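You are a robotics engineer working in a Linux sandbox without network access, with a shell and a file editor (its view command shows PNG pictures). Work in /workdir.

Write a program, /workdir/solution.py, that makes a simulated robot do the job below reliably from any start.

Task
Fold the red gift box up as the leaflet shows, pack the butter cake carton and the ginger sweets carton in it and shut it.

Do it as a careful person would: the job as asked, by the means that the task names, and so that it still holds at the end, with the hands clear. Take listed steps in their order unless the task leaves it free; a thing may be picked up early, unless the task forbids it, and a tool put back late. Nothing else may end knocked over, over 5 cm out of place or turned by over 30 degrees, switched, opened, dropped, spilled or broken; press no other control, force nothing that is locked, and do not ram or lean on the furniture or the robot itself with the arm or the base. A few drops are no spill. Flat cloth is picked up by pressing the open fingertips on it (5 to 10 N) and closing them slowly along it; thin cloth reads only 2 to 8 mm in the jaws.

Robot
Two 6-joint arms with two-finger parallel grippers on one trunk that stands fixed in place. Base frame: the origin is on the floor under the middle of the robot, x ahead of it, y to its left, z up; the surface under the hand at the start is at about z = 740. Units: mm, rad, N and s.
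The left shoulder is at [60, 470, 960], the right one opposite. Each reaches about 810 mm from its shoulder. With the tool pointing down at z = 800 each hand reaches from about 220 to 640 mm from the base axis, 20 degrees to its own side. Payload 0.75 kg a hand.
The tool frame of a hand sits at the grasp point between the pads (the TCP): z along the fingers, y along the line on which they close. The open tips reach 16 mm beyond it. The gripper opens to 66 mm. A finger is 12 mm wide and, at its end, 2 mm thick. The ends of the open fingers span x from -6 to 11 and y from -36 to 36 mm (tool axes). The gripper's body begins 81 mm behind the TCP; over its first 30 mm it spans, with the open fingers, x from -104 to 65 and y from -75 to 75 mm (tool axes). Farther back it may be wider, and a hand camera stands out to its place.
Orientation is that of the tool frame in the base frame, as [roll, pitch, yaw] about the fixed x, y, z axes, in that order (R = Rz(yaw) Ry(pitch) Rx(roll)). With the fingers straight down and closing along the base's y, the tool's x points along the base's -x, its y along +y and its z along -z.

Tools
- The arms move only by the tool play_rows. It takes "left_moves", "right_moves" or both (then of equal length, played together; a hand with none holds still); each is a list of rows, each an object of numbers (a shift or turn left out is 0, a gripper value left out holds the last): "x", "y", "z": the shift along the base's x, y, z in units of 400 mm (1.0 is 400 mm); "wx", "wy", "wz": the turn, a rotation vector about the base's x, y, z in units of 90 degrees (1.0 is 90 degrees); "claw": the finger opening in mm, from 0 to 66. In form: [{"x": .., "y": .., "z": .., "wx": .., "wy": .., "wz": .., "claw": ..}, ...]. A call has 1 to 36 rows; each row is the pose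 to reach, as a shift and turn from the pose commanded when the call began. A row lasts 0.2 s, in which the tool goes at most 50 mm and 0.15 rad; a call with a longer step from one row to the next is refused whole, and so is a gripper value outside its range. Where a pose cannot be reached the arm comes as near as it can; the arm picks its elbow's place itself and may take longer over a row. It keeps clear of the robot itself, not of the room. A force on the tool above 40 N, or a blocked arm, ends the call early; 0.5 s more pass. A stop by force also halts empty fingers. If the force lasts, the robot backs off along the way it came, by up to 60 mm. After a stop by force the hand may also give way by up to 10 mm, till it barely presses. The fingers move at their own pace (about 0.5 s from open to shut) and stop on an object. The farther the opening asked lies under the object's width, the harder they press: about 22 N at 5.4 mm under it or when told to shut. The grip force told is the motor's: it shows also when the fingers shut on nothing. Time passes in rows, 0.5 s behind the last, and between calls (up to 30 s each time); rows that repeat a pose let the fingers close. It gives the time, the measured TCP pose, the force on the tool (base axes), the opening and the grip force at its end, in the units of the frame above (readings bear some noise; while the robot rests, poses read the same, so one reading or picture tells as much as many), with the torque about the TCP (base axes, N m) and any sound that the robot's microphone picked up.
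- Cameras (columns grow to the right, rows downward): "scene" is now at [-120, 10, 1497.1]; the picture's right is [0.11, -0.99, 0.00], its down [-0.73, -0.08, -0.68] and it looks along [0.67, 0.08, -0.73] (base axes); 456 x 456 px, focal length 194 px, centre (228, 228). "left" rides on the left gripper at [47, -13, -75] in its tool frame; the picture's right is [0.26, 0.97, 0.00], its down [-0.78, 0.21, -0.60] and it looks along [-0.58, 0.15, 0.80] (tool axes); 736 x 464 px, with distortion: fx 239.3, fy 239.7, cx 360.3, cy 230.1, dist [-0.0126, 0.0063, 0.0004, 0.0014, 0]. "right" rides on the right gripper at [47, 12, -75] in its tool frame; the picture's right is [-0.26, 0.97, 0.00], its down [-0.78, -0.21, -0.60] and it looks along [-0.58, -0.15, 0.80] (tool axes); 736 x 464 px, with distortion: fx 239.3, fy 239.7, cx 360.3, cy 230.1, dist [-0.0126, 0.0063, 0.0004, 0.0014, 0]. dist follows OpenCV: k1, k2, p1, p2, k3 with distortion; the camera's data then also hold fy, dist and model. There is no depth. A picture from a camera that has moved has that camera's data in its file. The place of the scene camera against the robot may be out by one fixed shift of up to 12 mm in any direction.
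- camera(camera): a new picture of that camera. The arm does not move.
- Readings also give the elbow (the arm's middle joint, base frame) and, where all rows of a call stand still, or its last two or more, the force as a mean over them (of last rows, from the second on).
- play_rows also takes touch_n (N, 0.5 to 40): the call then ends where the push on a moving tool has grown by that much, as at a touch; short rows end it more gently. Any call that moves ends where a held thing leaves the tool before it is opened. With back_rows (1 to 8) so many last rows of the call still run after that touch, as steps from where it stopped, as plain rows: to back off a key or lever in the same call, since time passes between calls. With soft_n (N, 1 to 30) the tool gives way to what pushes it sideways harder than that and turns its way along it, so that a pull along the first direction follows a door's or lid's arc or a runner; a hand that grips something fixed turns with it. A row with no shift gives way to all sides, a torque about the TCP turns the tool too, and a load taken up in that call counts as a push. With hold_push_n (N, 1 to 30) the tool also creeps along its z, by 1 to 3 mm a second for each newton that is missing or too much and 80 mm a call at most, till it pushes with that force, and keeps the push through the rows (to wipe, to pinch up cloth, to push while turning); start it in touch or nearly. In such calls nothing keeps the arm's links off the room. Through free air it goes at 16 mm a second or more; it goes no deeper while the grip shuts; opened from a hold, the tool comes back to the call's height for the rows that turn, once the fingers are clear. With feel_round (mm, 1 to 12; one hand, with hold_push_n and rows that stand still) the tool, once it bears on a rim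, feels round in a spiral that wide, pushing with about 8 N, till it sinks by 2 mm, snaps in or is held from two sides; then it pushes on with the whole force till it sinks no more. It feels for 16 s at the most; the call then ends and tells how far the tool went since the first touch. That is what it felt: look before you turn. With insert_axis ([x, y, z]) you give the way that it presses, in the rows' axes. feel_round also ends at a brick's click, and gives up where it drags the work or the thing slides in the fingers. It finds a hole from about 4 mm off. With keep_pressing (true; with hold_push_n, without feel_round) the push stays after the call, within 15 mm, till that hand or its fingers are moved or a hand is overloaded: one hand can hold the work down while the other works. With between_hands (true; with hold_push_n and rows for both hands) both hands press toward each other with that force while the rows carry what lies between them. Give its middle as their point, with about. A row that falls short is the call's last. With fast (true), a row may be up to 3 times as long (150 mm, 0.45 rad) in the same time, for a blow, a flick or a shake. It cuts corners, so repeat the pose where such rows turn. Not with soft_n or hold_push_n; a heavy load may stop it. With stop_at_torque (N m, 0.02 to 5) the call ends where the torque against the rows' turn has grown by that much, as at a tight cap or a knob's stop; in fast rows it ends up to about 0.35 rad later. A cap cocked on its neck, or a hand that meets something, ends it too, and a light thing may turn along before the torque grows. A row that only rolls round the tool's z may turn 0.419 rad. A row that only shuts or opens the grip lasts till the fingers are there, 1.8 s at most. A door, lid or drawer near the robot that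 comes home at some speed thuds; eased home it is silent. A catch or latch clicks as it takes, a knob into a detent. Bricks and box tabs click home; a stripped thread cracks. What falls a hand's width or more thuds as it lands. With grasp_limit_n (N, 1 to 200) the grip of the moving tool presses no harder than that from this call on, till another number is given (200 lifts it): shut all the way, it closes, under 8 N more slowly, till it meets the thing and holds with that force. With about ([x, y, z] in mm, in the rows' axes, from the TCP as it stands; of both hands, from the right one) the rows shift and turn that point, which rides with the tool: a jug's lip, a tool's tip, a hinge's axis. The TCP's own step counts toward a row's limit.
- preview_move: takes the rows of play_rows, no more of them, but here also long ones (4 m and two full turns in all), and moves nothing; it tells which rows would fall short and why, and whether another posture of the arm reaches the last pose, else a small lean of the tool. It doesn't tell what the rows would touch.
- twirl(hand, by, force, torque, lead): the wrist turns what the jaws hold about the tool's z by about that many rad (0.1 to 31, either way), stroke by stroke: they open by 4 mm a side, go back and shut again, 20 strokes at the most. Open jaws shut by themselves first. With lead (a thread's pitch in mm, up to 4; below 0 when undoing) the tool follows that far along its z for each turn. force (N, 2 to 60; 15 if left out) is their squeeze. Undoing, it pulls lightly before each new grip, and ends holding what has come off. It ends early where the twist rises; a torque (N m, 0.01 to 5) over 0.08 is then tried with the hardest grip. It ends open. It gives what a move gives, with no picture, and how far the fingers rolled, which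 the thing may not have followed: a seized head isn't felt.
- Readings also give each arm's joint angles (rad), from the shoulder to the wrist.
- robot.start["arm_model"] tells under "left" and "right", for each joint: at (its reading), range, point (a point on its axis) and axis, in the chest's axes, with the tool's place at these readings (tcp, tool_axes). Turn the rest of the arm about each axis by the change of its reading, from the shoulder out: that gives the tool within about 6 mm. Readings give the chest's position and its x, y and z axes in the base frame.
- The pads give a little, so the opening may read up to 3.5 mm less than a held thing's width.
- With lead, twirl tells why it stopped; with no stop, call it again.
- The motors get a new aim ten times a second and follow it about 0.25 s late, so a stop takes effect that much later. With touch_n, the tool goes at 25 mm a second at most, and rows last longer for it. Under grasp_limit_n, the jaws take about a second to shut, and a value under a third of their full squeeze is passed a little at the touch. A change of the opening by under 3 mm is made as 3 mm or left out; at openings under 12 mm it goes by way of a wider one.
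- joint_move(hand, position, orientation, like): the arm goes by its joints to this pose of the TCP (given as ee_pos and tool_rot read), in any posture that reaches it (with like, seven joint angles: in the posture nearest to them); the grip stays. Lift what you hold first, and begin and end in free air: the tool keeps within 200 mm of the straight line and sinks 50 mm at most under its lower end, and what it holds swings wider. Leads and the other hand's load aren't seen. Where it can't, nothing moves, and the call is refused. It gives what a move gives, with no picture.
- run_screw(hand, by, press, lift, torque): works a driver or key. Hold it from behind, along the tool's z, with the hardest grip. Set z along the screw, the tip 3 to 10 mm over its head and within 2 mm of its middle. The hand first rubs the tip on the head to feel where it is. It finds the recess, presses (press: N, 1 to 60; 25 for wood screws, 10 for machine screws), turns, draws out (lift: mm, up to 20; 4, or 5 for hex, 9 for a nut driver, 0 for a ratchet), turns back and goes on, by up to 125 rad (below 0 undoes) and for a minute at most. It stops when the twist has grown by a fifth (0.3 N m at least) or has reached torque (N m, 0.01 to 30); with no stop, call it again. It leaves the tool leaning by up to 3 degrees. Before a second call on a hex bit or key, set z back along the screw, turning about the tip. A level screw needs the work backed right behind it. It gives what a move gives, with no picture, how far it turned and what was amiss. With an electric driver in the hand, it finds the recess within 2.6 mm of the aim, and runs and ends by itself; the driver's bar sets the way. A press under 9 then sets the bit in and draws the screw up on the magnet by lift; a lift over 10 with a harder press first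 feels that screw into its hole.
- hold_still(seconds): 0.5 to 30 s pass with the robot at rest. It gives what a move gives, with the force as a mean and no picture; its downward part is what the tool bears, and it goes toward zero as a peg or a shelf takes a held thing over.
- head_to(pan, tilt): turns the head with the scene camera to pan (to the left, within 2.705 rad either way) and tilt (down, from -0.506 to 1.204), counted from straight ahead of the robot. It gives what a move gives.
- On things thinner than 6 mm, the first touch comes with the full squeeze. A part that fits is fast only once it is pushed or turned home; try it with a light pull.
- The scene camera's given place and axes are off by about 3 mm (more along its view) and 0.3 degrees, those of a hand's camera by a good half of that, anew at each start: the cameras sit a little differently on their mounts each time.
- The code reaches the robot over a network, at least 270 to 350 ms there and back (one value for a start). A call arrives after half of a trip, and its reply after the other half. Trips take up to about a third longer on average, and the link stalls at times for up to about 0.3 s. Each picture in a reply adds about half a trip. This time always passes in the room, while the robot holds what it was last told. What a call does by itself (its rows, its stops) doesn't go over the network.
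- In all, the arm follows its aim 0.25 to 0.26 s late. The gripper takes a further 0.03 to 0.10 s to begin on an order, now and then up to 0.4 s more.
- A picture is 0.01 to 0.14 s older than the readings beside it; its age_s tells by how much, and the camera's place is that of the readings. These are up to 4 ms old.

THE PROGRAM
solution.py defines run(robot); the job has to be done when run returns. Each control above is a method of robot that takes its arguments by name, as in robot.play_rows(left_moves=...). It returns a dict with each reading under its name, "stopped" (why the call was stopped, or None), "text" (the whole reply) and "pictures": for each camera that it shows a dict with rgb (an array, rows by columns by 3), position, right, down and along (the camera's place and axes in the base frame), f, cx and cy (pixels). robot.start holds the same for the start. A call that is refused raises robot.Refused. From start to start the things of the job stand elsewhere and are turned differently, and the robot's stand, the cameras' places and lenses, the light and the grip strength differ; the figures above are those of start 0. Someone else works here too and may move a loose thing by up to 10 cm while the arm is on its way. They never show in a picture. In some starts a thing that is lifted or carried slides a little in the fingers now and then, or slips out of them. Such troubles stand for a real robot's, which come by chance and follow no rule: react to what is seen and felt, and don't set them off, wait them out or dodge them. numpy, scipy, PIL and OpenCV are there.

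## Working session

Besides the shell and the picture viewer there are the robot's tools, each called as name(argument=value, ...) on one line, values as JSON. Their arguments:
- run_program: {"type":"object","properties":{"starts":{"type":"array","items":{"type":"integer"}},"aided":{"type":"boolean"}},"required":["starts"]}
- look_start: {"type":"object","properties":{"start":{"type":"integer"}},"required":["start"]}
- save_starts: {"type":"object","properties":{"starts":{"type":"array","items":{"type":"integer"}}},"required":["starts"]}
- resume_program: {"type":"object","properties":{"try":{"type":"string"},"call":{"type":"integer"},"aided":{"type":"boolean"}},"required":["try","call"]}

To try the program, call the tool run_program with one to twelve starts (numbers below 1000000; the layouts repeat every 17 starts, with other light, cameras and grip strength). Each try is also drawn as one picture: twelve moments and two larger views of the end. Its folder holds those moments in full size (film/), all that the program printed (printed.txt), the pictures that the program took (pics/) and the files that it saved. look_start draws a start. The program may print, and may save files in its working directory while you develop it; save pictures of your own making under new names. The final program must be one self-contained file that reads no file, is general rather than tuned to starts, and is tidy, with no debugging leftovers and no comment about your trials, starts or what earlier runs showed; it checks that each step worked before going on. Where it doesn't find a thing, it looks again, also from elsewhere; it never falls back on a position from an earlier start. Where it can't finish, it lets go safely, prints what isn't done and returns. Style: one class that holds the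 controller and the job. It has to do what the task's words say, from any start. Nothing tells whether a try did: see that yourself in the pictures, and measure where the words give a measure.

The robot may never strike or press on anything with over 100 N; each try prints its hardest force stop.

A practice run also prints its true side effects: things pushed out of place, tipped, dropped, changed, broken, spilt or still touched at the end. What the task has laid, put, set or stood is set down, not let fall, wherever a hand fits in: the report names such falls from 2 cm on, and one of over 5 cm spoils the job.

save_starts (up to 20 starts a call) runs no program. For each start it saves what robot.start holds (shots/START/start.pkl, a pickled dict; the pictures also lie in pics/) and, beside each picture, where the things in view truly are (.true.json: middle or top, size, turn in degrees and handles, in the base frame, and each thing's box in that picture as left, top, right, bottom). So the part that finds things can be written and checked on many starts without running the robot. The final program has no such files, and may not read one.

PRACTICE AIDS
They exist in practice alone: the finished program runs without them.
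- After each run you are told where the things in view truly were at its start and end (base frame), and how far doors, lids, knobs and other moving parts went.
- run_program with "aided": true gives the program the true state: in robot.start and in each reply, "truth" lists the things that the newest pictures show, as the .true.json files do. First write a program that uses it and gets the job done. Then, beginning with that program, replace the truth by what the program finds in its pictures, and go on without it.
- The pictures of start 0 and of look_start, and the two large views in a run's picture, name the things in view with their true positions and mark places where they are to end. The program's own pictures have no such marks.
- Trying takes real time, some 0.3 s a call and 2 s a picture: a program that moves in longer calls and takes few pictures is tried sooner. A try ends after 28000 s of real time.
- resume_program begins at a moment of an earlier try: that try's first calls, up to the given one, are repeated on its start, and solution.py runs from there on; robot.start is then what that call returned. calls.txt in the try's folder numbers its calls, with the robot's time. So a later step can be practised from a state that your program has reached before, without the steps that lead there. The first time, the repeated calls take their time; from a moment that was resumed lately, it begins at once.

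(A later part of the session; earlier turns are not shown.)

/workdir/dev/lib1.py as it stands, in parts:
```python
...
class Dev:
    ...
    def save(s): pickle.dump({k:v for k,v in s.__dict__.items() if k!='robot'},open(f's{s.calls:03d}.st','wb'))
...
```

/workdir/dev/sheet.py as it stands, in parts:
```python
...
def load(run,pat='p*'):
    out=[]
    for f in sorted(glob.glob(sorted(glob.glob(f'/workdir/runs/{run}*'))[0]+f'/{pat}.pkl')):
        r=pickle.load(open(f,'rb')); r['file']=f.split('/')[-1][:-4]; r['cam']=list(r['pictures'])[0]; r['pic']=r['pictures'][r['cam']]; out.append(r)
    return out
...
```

```bash
cd /workdir && cat /tmp/s.py; cat t/sum.sh
```

```text
import glob,json,os,numpy as np
from PIL import Image,ImageDraw
W=Image.new('RGB',(1680,1000))
for i,d in enumerate(sorted(glob.glob('runs/084_*'))):
    P=[(f,json.load(open(f))) for f in sorted(glob.glob(d+'/pics/*.json')) if 'true' not in f]
    def crop(f,c,pt,r,size):
        v=np.array(pt)-c['position']; z=v@c['along']; x=c['cx']+c['f']*(v@c['right'])/z; y=c['cy']+c['f']*(v@c['down'])/z
        return Image.open(f[:-5]+'.png').convert('RGB').crop((int(x-r[0]),int(y-r[1]),int(x+r[0]),int(y+r[1]))).resize(size,Image.BICUBIC).point(lambda p:int(255*(p/255)**0.7))
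    ins={h:[(f,c) for f,c in P if h in f and abs(c['position'][1])<40 and c['position'][2]<960 and c['along'][2]<-0.6 and int(os.path.basename(f)[:3])>380] for h in('left','right')}
    X,Y=560*(i%3),250*(i//3)
    for k,h in enumerate(('left','right')):
        if ins[h]: W.paste(crop(*ins[h][-1],[368,0,770],(110,150),(180,245)),(X+182*k,Y))
        else: print(d,'no',h)
    f,c=[p for p in P if 'left' in p[0]][-1]; W.paste(crop(f,c,[370,0,775],(62,84),(180,245)),(X+364,Y))
    ImageDraw.Draw(W).text((X+3,Y+3),d[-4:],fill=(255,255,0))
W.save('/tmp/a.png')
#!/bin/bash
# sum.sh RUN: failures and the last step of each try
for d in /workdir/runs/$1*; do echo "# $(basename $d)"; grep -E "FAIL|REFUSED|!!" $d/log.txt | grep -Ev "heard: click|out of reach|!!.*held thing" | cut -c1-${W:-230} | head -${N:-8}; grep " == " $d/log.txt | tail -1 | cut -c1-150; done
```

```bash
cd /workdir && cat > t/inside.py <<'EOF'
import glob,json,os,sys,numpy as np
from PIL import Image,ImageDraw
W=Image.new('RGB',(1680,1000))
def crop(f,c,pt,r,size):
    v=np.array(pt)-c['position']; z=v@c['along']; x=c['cx']+c['f']*(v@c['right'])/z; y=c['cy']+c['f']*(v@c['down'])/z
    return Image.open(f[:-5]+'.png').convert('RGB').crop((int(x-r[0]),int(y-r[1]),int(x+r[0]),int(y+r[1]))).resize(size,Image.BICUBIC).point(lambda p:int(255*(p/255)**0.7))
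for i,d in enumerate(sorted(glob.glob('runs/%s_*'%sys.argv[1]))):
    P=[(f,json.load(open(f))) for f in sorted(glob.glob(d+'/pics/*.json')) if 'true' not in f]
    if i in (0,2):
        for f,c in P[-26:]: print(f[5:],np.round(c['position']),np.round(c['along'],2))
EOF
python3 t/inside.py 085; cat src/f_cartons.py | cut -c1-200
```

```text
085_start2019/pics/442_left.json [367. 384. 972.] [ 0.09 -0.95 -0.29]
085_start2019/pics/445_scene.json [-131.   -0. 1483.] [ 0.54 -0.   -0.84]
085_start2019/pics/446_left.json [367. 384. 972.] [ 0.09 -0.95 -0.29]
085_start2019/pics/448_left.json [295. 319. 970.] [ 0.6   0.15 -0.78]
085_start2019/pics/450_left.json [271. 318. 878.] [ 0.6   0.14 -0.79]
085_start2019/pics/462_left.json [315.  85. 930.] [ 0.29 -0.54 -0.79]
085_start2019/pics/471_scene.json [-131.   -0. 1483.] [ 0.54 -0.   -0.84]
085_start2019/pics/472_right.json [ 367. -382.  974.] [ 0.21  0.95 -0.23]
085_start2019/pics/475_scene.json [-131.    0. 1483.] [ 0.54 -0.   -0.84]
085_start2019/pics/476_right.json [ 367. -382.  974.] [ 0.21  0.95 -0.23]
085_start2019/pics/478_right.json [ 314. -375.  972.] [ 0.44 -0.4  -0.8 ]
085_start2019/pics/480_right.json [ 293. -368.  880.] [ 0.44 -0.39 -0.81]
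085_start2019/pics/492_right.json [ 324. -106.  926.] [ 0.24  0.59 -0.77]
085_start2019/pics/505_scene.json [-131.   -0. 1483.] [ 0.54 -0.   -0.84]
085_start2019/pics/506_right.json [ 368. -381.  975.] [ 0.2   0.95 -0.23]
085_start2019/pics/516_scene.json [-131.   -0. 1483.] [ 0.54 -0.   -0.84]
085_start2019/pics/517_right.json [ 368. -382.  975.] [ 0.21  0.95 -0.24]
085_start2019/pics/524_scene.json [-131.   -0. 1483.] [ 0.54 -0.   -0.84]
085_start2019/pics/525_left.json [367. 383. 971.] [ 0.09 -0.95 -0.29]
085_start2019/pics/528_scene.json [-131.   -0. 1483.] [ 0.54 -0.   -0.84]
085_start2019/pics/529_left.json [367. 383. 971.] [ 0.09 -0.95 -0.29]
085_start2019/pics/541_scene.json [-131.   -0. 1483.] [ 0.54 -0.   -0.84]
085_start2019/pics/542_left.json [367. 385. 970.] [ 0.09 -0.95 -0.29]
085_start2019/pics/576_scene.json [-131.   -0. 1483.] [ 0.54 -0.   -0.84]
085_start2019/pics/577_left.json [368. 383. 969.] [ 0.08 -0.95 -0.29]
085_start2019/pics/578_right.json [ 367. -382.  975.] [ 0.21  0.95 -0.24]
085_start2021/pics/513_right.json [ 379. -320.  969.] [ 0.59 -0.14 -0.79]
085_start2021/pics/515_right.json [ 357. -320.  878.] [ 0.59 -0.13 -0.79]
085_start2021/pics/529_scene.json [-131.    0. 1483.] [ 0.54  0.   -0.84]
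085_start2021/pics/530_left.json [373. 382. 974.] [ 0.16 -0.95 -0.26]
085_start2021/pics/531_right.json [ 374. -386.  973.] [ 0.08  0.96 -0.27]
085_start2021/pics/534_scene.json [-131.    0. 1483.] [ 0.54  0.   -0.84]
085_start2021/pics/535_right.json [ 375. -386.  973.] [ 0.08  0.96 -0.27]
085_start2021/pics/538_scene.json [-131.    0. 1483.] [ 0.54  0.   -0.84]
085_start2021/pics/539_right.json [ 375. -386.  973.] [ 0.08  0.96 -0.27]
085_start2021/pics/542_right.json [ 324. -101.  932.] [ 0.22  0.57 -0.79]
085_start2021/pics/546_right.json [ 377. -320.  969.] [ 0.59 -0.14 -0.79]
085_start2021/pics/548_right.json [ 338. -338.  880.] [ 0.35  0.46 -0.82]
085_start2021/pics/560_right.json [ 325. -100.  930.] [ 0.21  0.56 -0.8 ]
085_start2021/pics/573_scene.json [-131.    0. 1483.] [ 0.54  0.   -0.84]
085_start2021/pics/574_right.json [ 375. -385.  973.] [ 0.08  0.96 -0.27]
085_start2021/pics/585_scene.json [-131.    0. 1483.] [ 0.54  0.   -0.84]
085_start2021/pics/586_right.json [ 374. -387.  972.] [ 0.08  0.96 -0.27]
085_start2021/pics/593_scene.json [-131.    0. 1483.] [ 0.54  0.   -0.84]
085_start2021/pics/594_left.json [373. 382. 975.] [ 0.16 -0.95 -0.26]
085_start2021/pics/597_scene.json [-131.   -0. 1483.] [ 0.54  0.   -0.84]
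085_start2021/pics/598_left.json [373. 382. 975.] [ 0.16 -0.95 -0.26]
085_start2021/pics/610_scene.json [-131.    0. 1483.] [ 0.54  0.   -0.84]
085_start2021/pics/611_left.json [371. 382. 972.] [ 0.16 -0.95 -0.26]
085_start2021/pics/645_scene.json [-131.    0. 1483.] [ 0.54  0.   -0.84]
085_start2021/pics/646_left.json [373. 381. 971.] [ 0.15 -0.95 -0.26]
085_start2021/pics/647_right.json [ 374. -386.  972.] [ 0.08  0.96 -0.27]

    # ------------------------------------------------------------ the cartons

    def over(self, hand, carton, height, claw=66, back=0):
        """The hand's pose across a carton's width, some height above the grip."""
        least = -180 - 30 * SIGN[hand]
        frame = {**carton, "yaw": (carton["yaw"] - least) % 180 + least}
        return hand_pose(frame, hand, [-back, 0, CARTONS[carton["name"]][2] - GRIP_DEPTH + height], aim(0, 0), claw)

    def overlook(self, hand):
        """Pictures of the table on one hand's side, from one place after another."""
        for point, axes in OVERLOOKS:
            self.travel(hand, hand_pose(FAR_PLACE, hand, point, axes, 66))
            yield self.snapshot(hand)

    def inspect(self, hand, guess, height):
        """Looks down on the place where a carton is thought to be, and notes it if it is in sight."""
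        self.travel(hand, self.over(hand, guess, height, back=25 - height / 4))
        carton = fit_carton(guess["name"], *self.snapshot(hand))
        if carton:
            self.cartons[guess["name"]] = carton
        return carton

    def find_carton(self, name):
        """Searches the table for a carton, first where it was seen last; gives the hand that is then above it."""
        likely = self.cartons[name]["y"] if name in self.cartons else -sum(c["y"] for c in self.cartons.values())
        hands = HANDS if likely >= 0 else HANDS[::-1]
        self.rest(hands[0])
        if name in self.cartons and self.inspect(hands[0], self.cartons[name], 130):
            return hands[0]
        for hand in hands:
            self.rest(hand)
            for picture in self.overlook(hand):
                guess = fit_carton(name, *picture, least=0.2)
                near = guess and 230 < guess["x"] < 600 and 110 < -SIGN[hand] * guess["y"] < 570
                if near and self.inspect(hand, guess, 130):
                    return hand
            self.rest(hand)
        raise RuntimeError(f"the {name} carton is not in sight")

    def holds_carton(self, hand):
        return abs(self.opening(hand) - CARTON_WIDTH) < 5

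    def pick(self, hand, name):
        """Comes down on a carton, aiming anew where a close look shows it elsewhere, and lifts it in a gentle grip."""
        seen = [self.cartons[name]]
        while len(seen) < 2 or apart(*seen[-2:]) > 3:
            seen.append(self.inspect(hand, seen[-1], 40))
            require(seen[-1] and len(seen) < 8, f"the {name} carton has been moved")
        carton = seen[-1]
        self.go(hand, [self.over(hand, carton, 40), self.over(hand, carton, 22)])
        self.go(hand, [self.over(hand, carton, 0)], 4, touch_n=6)
        self.go(hand, [self.over(hand, carton, 0, 0)] * 6, grasp_limit_n=6)
        require(self.holds_carton(hand), f"the {name} carton is not in the jaws")
        self.carrying = hand, carton
        self.go(hand, [self.over(hand, carton, 18, 0)], 10)

    def put_down(self, hand, place):
        """Sets the carton in the hand down on the table."""
        self.go(hand, [self.over(hand, place, 18, 0)])
        self.go(hand, [self.over(hand, place, 0, 0)], 5)
        self.carrying, self.cartons[place["name"]] = None, place
        self.go(hand, [self.over(hand, place, 0)] * 4 + [self.over(hand, place, 60)])

    def make_room(self, name):
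        """Finds a carton and, if the blank or the hands would run into it, moves it to the nearest free place."""
        hand = self.find_carton(name)
        stages = [box_shapes({**self.box, **place}) for place in ({}, self.middle_place(), NEAR_PLACE)]
        swept = [np.vstack(pair) for before, after in zip(stages, stages[1:]) for pair in zip(before, after)]
        needed = grown(ground_mask(swept), 5) | ground_mask([HAND_ROOM])
        carton = self.cartons[name]
        covered = ground_mask(carton_shapes(carton))
        if needed[covered].any():
            bare = np.any([bare_table(*picture) for picture in self.overlook(hand)], 0) | grown(covered, 8)
            size = np.array(CARTONS[name][1::-1]) // CELL
            fits = ((cv2.blur(np.float32(bare), tuple(size + 10)) > 0.97) & (np.abs(GROUND[..., 0] - 385) < 60)
                    & (cv2.blur(np.float32(needed), tuple(size + 5)) < 0.001))
            require(fits.any(), f"there is no free place for the {name} carton")
            places = [{**carton, "x": x, "y": y, "yaw": 0} for x, y, _ in GROUND[fits]]
            self.inspect(hand, carton, 130)
            self.pick(hand, name)
            self.put_down(hand, min(places, key=partial(apart, carton)))
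            parked = self.inspect(hand, self.cartons[name], 130)
            clear = parked and needed[ground_mask(carton_shapes(parked))].mean() < 0.1
            require(clear, f"the {name} carton is in the way")
        self.rest(hand)

    def pack(self, name):
        """Lays a carton in the middle of the box, on any that is already there, while the other hand holds the box."""
        hand = "left" if self.cartons[name]["y"] > 0 else "right"
        level = 2 * HALF_CARD + sum(CARTONS[other][2] for other in self.packed)

        def at(x, y, height, claw=0, lean=7):
            point = [x, y, height + CARTONS[name][2] - GRIP_DEPTH]
            return hand_pose(self.box, hand, point, rot_x(lean) @ aim(0, 0), claw)

        def look_inside():
            self.go(hand, [at(-50, -25, 95, 66)], 30)
            inside = fit_carton(name, *self.snapshot(hand), level, least=0.3)
            self.go(hand, [at(-200, -25, 120, 66)], 30)
            self.rest(hand)
            if inside and apart(inside, self.box) < 50:
                self.cartons[name] = inside
                self.packed.append(name)
            return name in self.packed

        self.rest(hand)
        self.press_ridge(OTHER[hand])
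        if self.attempt:
            self.travel(hand, at(-200, -25, 120, 66))
            if look_inside():
                return
        require(self.find_carton(name) == hand and self.duty[OTHER[hand]], f"the {name} carton has been moved")
        self.pick(hand, name)
        self.go(hand, [at(-270, -25, 20), at(-200, -15, 20)], 25)
        self.go(hand, [at(-170, -5, 84, lean=16), at(0, -5, 84, lean=16), at(0, -3, 60, lean=16)], 35)
        self.go(hand, [at(0, 0, 45, lean=15), at(0, 4, level + 15)], 10)
        self.go(hand, [at(0, 6, level + 1)], 4)
        self.carrying = None
        self.go(hand, [at(0, 6, level + 1, 54)] * 3)
        self.go(hand, [at(0, 2, level + 25, 54), at(0, -16, 56, 40), at(0, -25, 85, 40)], 12)
        require(look_inside(), f"the {name} carton is not in the box")
```

```bash
cd /workdir && cat src/h_steps.py src/z_run.py | cut -c1-200; for s in 2021 2024 2026; do echo "== $s"; cat runs/085_start$s/printed.txt | cut -c1-250; done
```

```text
    # ------------------------------------------------------------ the steps

    def fold(self, hand, expected, action, *arguments):
        """Has a hand carry out an action that is to bring some folds to given angles, and looks at the result."""
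        self.rest(hand)
        self.expected = expected
        action(hand, *arguments)
        self.rest(hand)
        self.look()

    def lift_edge(self, hand, name):
        for _ in range(3):
            if self.free_edge(hand, name)[0][2] < 13:
                self.fold(hand, {name: 25}, self.flick, name)
        require(self.free_edge(hand, name)[0][2] >= 13, f"the {name} panel lies flat")

    def stand_wall(self, wall):
        if self.box[wall] > 55:
            return
        if wall == "back":
            self.hold("right", ON_BACK_WALL, NEAR_PLACE)
        else:
            unturned = np.clip(self.box["yaw"] - TURNED_PLACE["yaw"], 0, 20)
            self.hold("right", ON_FRONT_FLOOR, {**FAR_PLACE, "x": FAR_PLACE["x"] + 3.2 * unturned})
        self.lift_edge("left", f"left {wall} ear")
        self.loose.add(wall)
        self.fold("left", {wall: 72, f"left {wall} ear": 4}, self.fold_wall, wall)
        require(self.box[wall] > 55, f"the {wall} wall has fallen back")

    def turn_ear_in(self, hand, wall):
        ear = f"{hand} {wall} ear"
        self.hold(OTHER[hand], BETWEEN_EARS, FAR_PLACE if wall == "front" else WORK_PLACE)
        self.fold(hand, {ear: 88, wall: 72}, self.fold_ear, wall)
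        require(self.box[ear] > 70, f"the {ear} has sprung back")
        self.box[ear] = 87

    def stand_side(self, hand):
        outer, inner = f"{hand} outer", f"{hand} inner"
        self.hold(OTHER[hand], BETWEEN_EARS, WORK_PLACE)
        self.lift_edge(hand, inner)
        self.fold(hand, {outer: 42, inner: 26}, self.raise_side)
        require(self.box[outer] > 30, f"the {outer} wall has fallen back")

    def roll_side_in(self, hand):
        locked = {f"{hand} {part}": 90 for part in ("outer", "top", "inner")}
        if self.clicks < TABS:
            self.rest(*HANDS)
            if self.loose:
                self.press_ears(OTHER[hand])
                self.look()
                require(min(self.box[wall] for wall in WALLS) > 79, "the front and back walls lean out")
            else:
                self.press_ridge(OTHER[hand])
            self.fold(hand, locked, self.lock_side)
        rolled = sum(self.box[name] for name in locked)
        require(self.box[f"{hand} outer"] > 78 and (self.clicks or rolled > 250), f"the {hand} wall is not locked")
        self.box.update(locked, **dict.fromkeys([*WALLS, f"{hand} front ear", f"{hand} back ear"], 90))
        self.loose.clear()

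    def crease_tuck(self):
        self.press_ridge("left")
        self.fold("right", {"tuck": 60, "lid": 0}, self.fold_tuck)
        require(self.box["tuck"] > 42, "the tuck flap has sprung back")

    def crease_wing(self, hand):
        wing = f"{hand} wing"
        self.rest(hand)
        self.press_ridge(OTHER[hand], *(CLEAR_OF_WING if hand == "left" else ()))
        self.fold(hand, {wing: 92}, self.fold_wing)
        require(self.box[wing] > 75, f"the {wing} has sprung back")
        self.box[wing] = 92

    def close_lid(self):
        home = {"lid": 90, "tuck": 90}
        if self.box["lid"] < LID_TUCKED:
            self.press_ridge("right", *CLEAR_OF_WING)
            self.fold("left", home, self.shut)
        elif self.box["lid"] < LID_HOME:
            self.fold("left", home, self.press_lid)
        require(self.box["lid"] >= LID_HOME, "the lid is not down")

    def steps(self):
        """The job in the leaflet's order: what each step is for, and the step."""
        yield "measure the hands against the flat box", self.calibrate
        for name in CARTONS:
            yield f"get the {name} carton out of the way", partial(self.make_room, name)
        yield "lay the flat box square", self.square_blank
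        for wall in ("back", "front"):
            yield f"fold the {wall} wall up", partial(self.stand_wall, wall)
        for hand, wall in (("left", "front"), ("left", "back"), ("right", "back"), ("right", "front")):
            yield f"fold the {hand} {wall} ear in", partial(self.turn_ear_in, hand, wall)
        for hand in ("right", "left"):
            yield f"fold the {hand} outer wall up", partial(self.stand_side, hand)
        for hand in HANDS:
            yield f"lock the {hand} inner wall", partial(self.roll_side_in, hand)
        for name in CARTONS:
            yield f"pack the {name} carton", partial(self.pack, name)
        yield "fold the tuck flap", self.crease_tuck
        for hand in ("right", "left"):
            yield f"fold the {hand} wing", partial(self.crease_wing, hand)
        yield "shut the lid", self.close_lid

    def let_go(self):
        """Sets down a carton that is still held, draws the hands back along their fingers and takes them away."""
        working = [hand for hand in HANDS if not self.resting(hand) and not self.duty[hand]]
        (carrier, place), self.carrying = self.carrying or (None, None), None
        self.take_stock()
        for hand in working:
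            goal = self.goal[hand]
            if hand == carrier and self.holds_carton(hand):
                lifted = goal._replace(point=np.r_[goal.point[:2], TABLE + 95], claw=0)
                self.go(hand, [goal._replace(claw=0), lifted, self.over(hand, place, 85, 0)])
                self.put_down(hand, place)
            else:
                opened, back = goal._replace(claw=min(goal.claw + 16, 66)), 15 * UP - 80 * goal.axes[:, 2]
                back[1] *= back[1] * SIGN[hand] < 0  # never toward the other hand
                self.go(hand, [opened] * 4 + [opened._replace(point=goal.point + back)], 10)
            self.rest(hand)
        self.rest(*HANDS)

    def run(self):
        steps = list(self.steps())
        while self.finished < len(steps) and self.attempt < ATTEMPTS:
            purpose, step = steps[self.finished]
            try:
                if self.attempt:
                    self.let_go()
                if self.attempt and self.finished:
                    self.look()
                step()
                self.finished, self.attempt, self.clicks = self.finished + 1, 0, 0
            except (RuntimeError, self.robot.Refused) as problem:
                print(f"Could not {purpose}: {problem}")
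                self.attempt += 1
        if self.finished == len(steps):
            print("The box is folded, packed and shut.")
            return
        print("Not done:", "; ".join(purpose for purpose, _ in steps[self.finished:]))
        with suppress(RuntimeError, self.robot.Refused):
            self.let_go()


def run(robot):
    GiftBoxJob(robot).run()
== 2021
Could not pack the ginger sweets carton: stopped in row 16 (right hand): the held thing left the tool; the commanded pose is now the measured one
The box is folded, packed and shut.
== 2024
Could not get the ginger sweets carton out of the way: stopped in row 1 (right hand): the held thing left the tool; the commanded pose is now the measured one
The box is folded, packed and shut.
== 2026
Could not pack the butter cake carton: stopped in row 13 (left hand): the held thing left the tool; the commanded pose is now the measured one
The box is folded, packed and shut.
```

```bash
cd /workdir && cat > t/inside.py <<'EOF'
import glob,json,os,sys,numpy as np
from PIL import Image,ImageDraw
W=Image.new('RGB',(1860,1000))
def crop(f,c,pt,r,size):
    v=np.array(pt)-c['position']; z=v@c['along']; x=c['cx']+c['f']*(v@c['right'])/z; y=c['cy']+c['f']*(v@c['down'])/z
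    return Image.open(f[:-5]+'.png').convert('RGB').crop((int(x-r[0]),int(y-r[1]),int(x+r[0]),int(y+r[1]))).resize(size,Image.BICUBIC).point(lambda p:int(255*(p/255)**0.7))
for i,d in enumerate(sorted(glob.glob('runs/%s_*'%sys.argv[1]))):
    P=[(f,json.load(open(f))) for f in sorted(glob.glob(d+'/pics/*.json')) if 'true' not in f]
    ins={h:[(f,c) for f,c in P if h in f and 50<abs(c['position'][1])<140 and 900<c['position'][2]<955 and c['along'][2]<-0.6 and int(os.path.basename(f)[:3])>380] for h in('left','right')}
    X,Y=620*(i%3),250*(i//3)
    for k,h in enumerate(('left','right')):
        if ins[h]: W.paste(crop(*ins[h][-1],[368,0,770],(130,155),(203,245)),(X+205*k,Y)); print(ins[h][-1][0])
        else: print(d,'no',h)
    f,c=[p for p in P if 'left' in p[0]][-1]; W.paste(crop(f,c,[370,0,775],(70,84),(203,245)),(X+410,Y))
    ImageDraw.Draw(W).text((X+3,Y+3),d[-4:],fill=(255,255,0))
W.save('/tmp/a.png')
EOF
python3 t/inside.py 085
```

```text
runs/085_start2019/pics/462_left.json
runs/085_start2019/pics/492_right.json
runs/085_start2020/pics/463_left.json
runs/085_start2020/pics/493_right.json
runs/085_start2021/pics/497_left.json
runs/085_start2021/pics/560_right.json
runs/085_start2022/pics/496_left.json
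runs/085_start2022/pics/526_right.json
runs/085_start2023/pics/456_left.json
runs/085_start2023/pics/486_right.json
runs/085_start2024/pics/498_left.json
runs/085_start2024/pics/528_right.json
runs/085_start2025/pics/499_left.json
runs/085_start2025/pics/529_right.json
runs/085_start2026/pics/514_left.json
runs/085_start2026/pics/543_right.json
runs/085_start2027/pics/482_left.json
runs/085_start2027/pics/512_right.json
runs/085_start2028/pics/457_left.json
runs/085_start2028/pics/487_right.json
runs/085_start2029/pics/464_left.json
runs/085_start2029/pics/494_right.json
runs/085_start2030/pics/445_left.json
runs/085_start2030/pics/475_right.json
```

View /tmp/a.png

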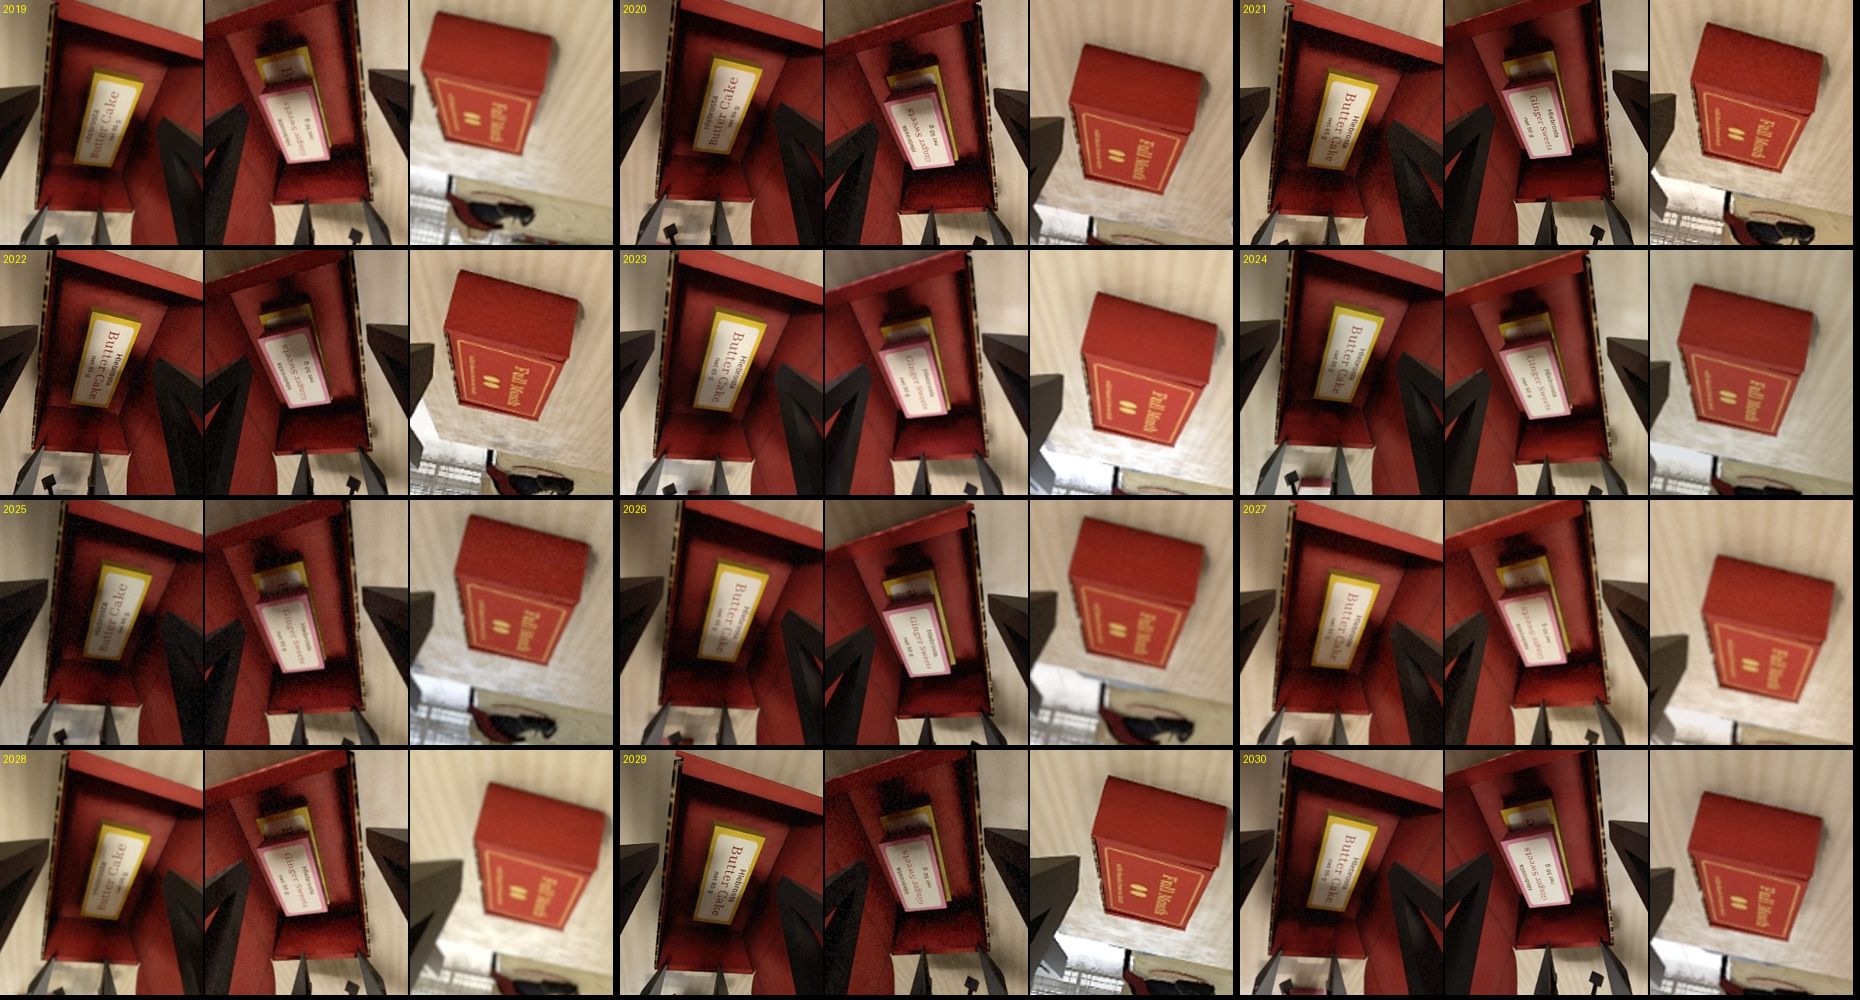

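```bash
cd /workdir && for s in 2021 2024 2026; do echo "== $s"; grep -n -B1 "held thing" runs/085_start$s/calls.txt | cut -c1-260 | tail -8; done; cmp solution.py keep/v084.py && cmp solution.py runs/085_start2030/solution.py && echo "final build unchanged"; grep -n "#" solution.py | grep -v -- "-----" | cut -c1-170 | head -60; grep -nE "open\(|truth|pickle|np\.load|imread|imwrite" solution.py | cut -c1-200
```

```text
== 2021
== 2024
== 2026
final build unchanged
78:STIFFNESS = np.array([90, 180, 270, 90, 70, 25.0])  # N m per rad
79:DEAD_BAND = np.radians([0.19, 1.04, 0.48, 0.22, 0.22, 0.24])  # friction leaves a joint this short of its command
137:# A hand's goal in the base frame: the tool point `pivot` lies at `point` and pushes with `force`.
184:# A panel of the flat blank; its hinge lies `offset` from the middle along `outward`.
279:# What a picture says about a thing: its colour's strength, where it is, and where it surely is not.
501:# A map of the table top from above.
540:# How far off the readings may be: an arm's six joints, then its camera's shift and turn; the scene camera's alone.
544:# A picture with its camera's pose as the robot tells it, and the arms' joint readings and openings.
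547:# A shot's camera pose as the flat blank shows it.
607:NEAR_PLACE = {**WORK_PLACE, "x": 292.0}  # leaves room for the flat lid
608:FAR_PLACE = {**WORK_PLACE, "x": 390.0}  # leaves room for a hand between the front wall and the robot
609:TURNED_PLACE = {**WORK_PLACE, "x": 338.0, "yaw": -110.0}  # turns the left front ear away from the robot
614:# Where a hand pins the card: x, y, heading and tilt.
618:HAND_ROOM = corners((150, 530), (-288, 288), [TABLE])  # here the hands pass low over the table
620:TABS = 2  # of each inner wall
621:LID_TUCKED, LID_HOME = 66, 85.3  # from these angles on, the flap is behind the front wall and the lid looks flush
623:CLEAR_OF_WING = (-35, 30)  # a hand on a side wall leaves room for the folded wing: its y and opening
624:DRAG_LAG = np.array([5, 4, 1.5])  # in x, y and yaw, the soft arms fall this short when they drag the box
626:# The hand's heading, tilt and roll as an ear's fold goes on.
910:                self.travel(hand, self.goal[hand])  # makes up for rows that fell short next to the robot's body
920:        ease = 0.75 if len(hands) == 1 else 1  # turning the box takes a firmer hold than drawing it
1286:        bend = 106 if start < 30 else 120  # a lid that has been down before gives way to the squeeze
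1453:                back[1] *= back[1] * SIGN[hand] < 0  # never toward the other hand
```

View /workdir/runs/085_start2021/film.png

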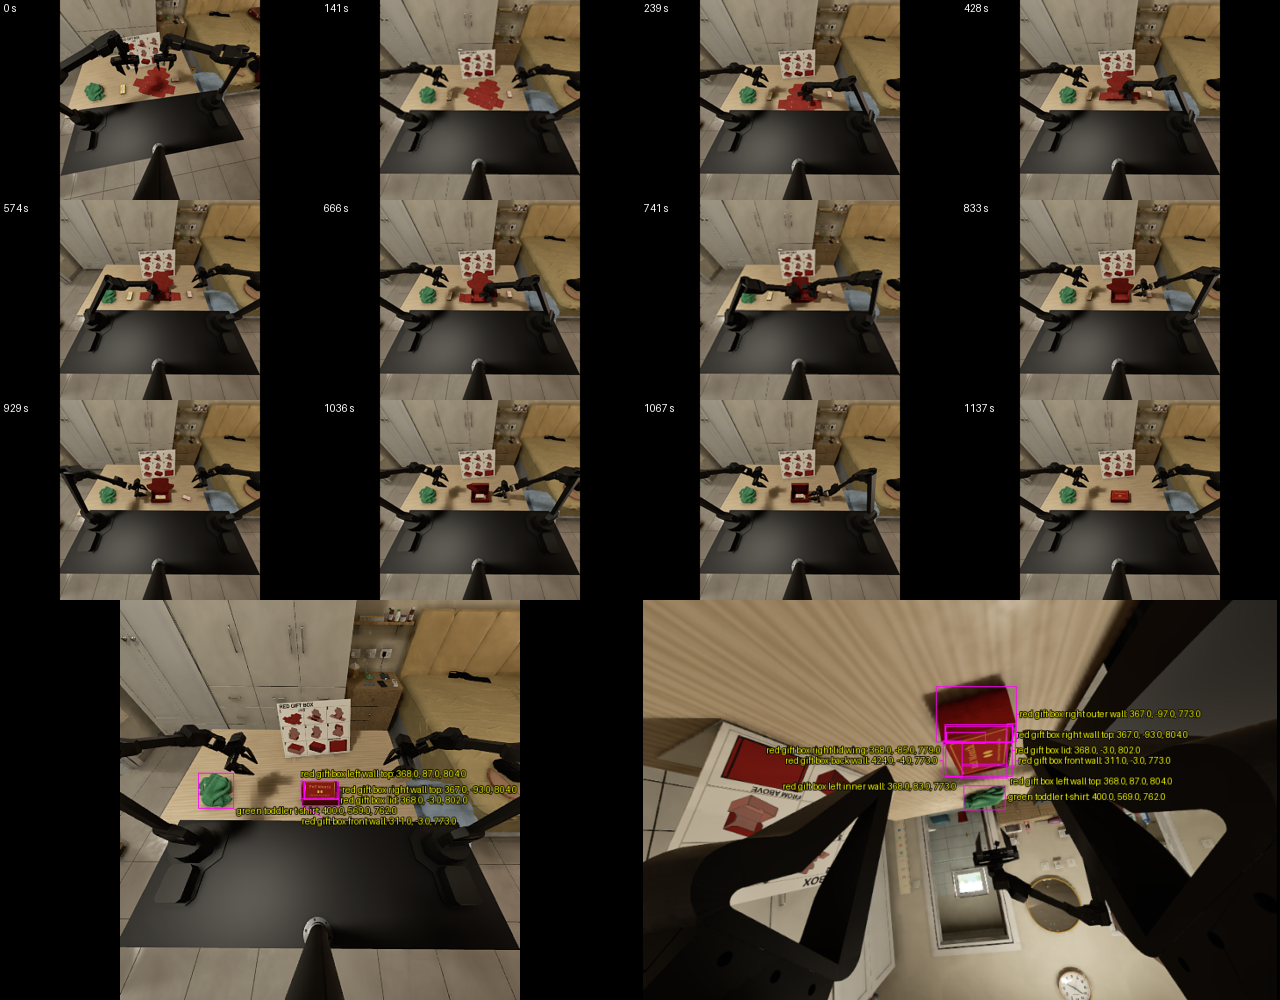

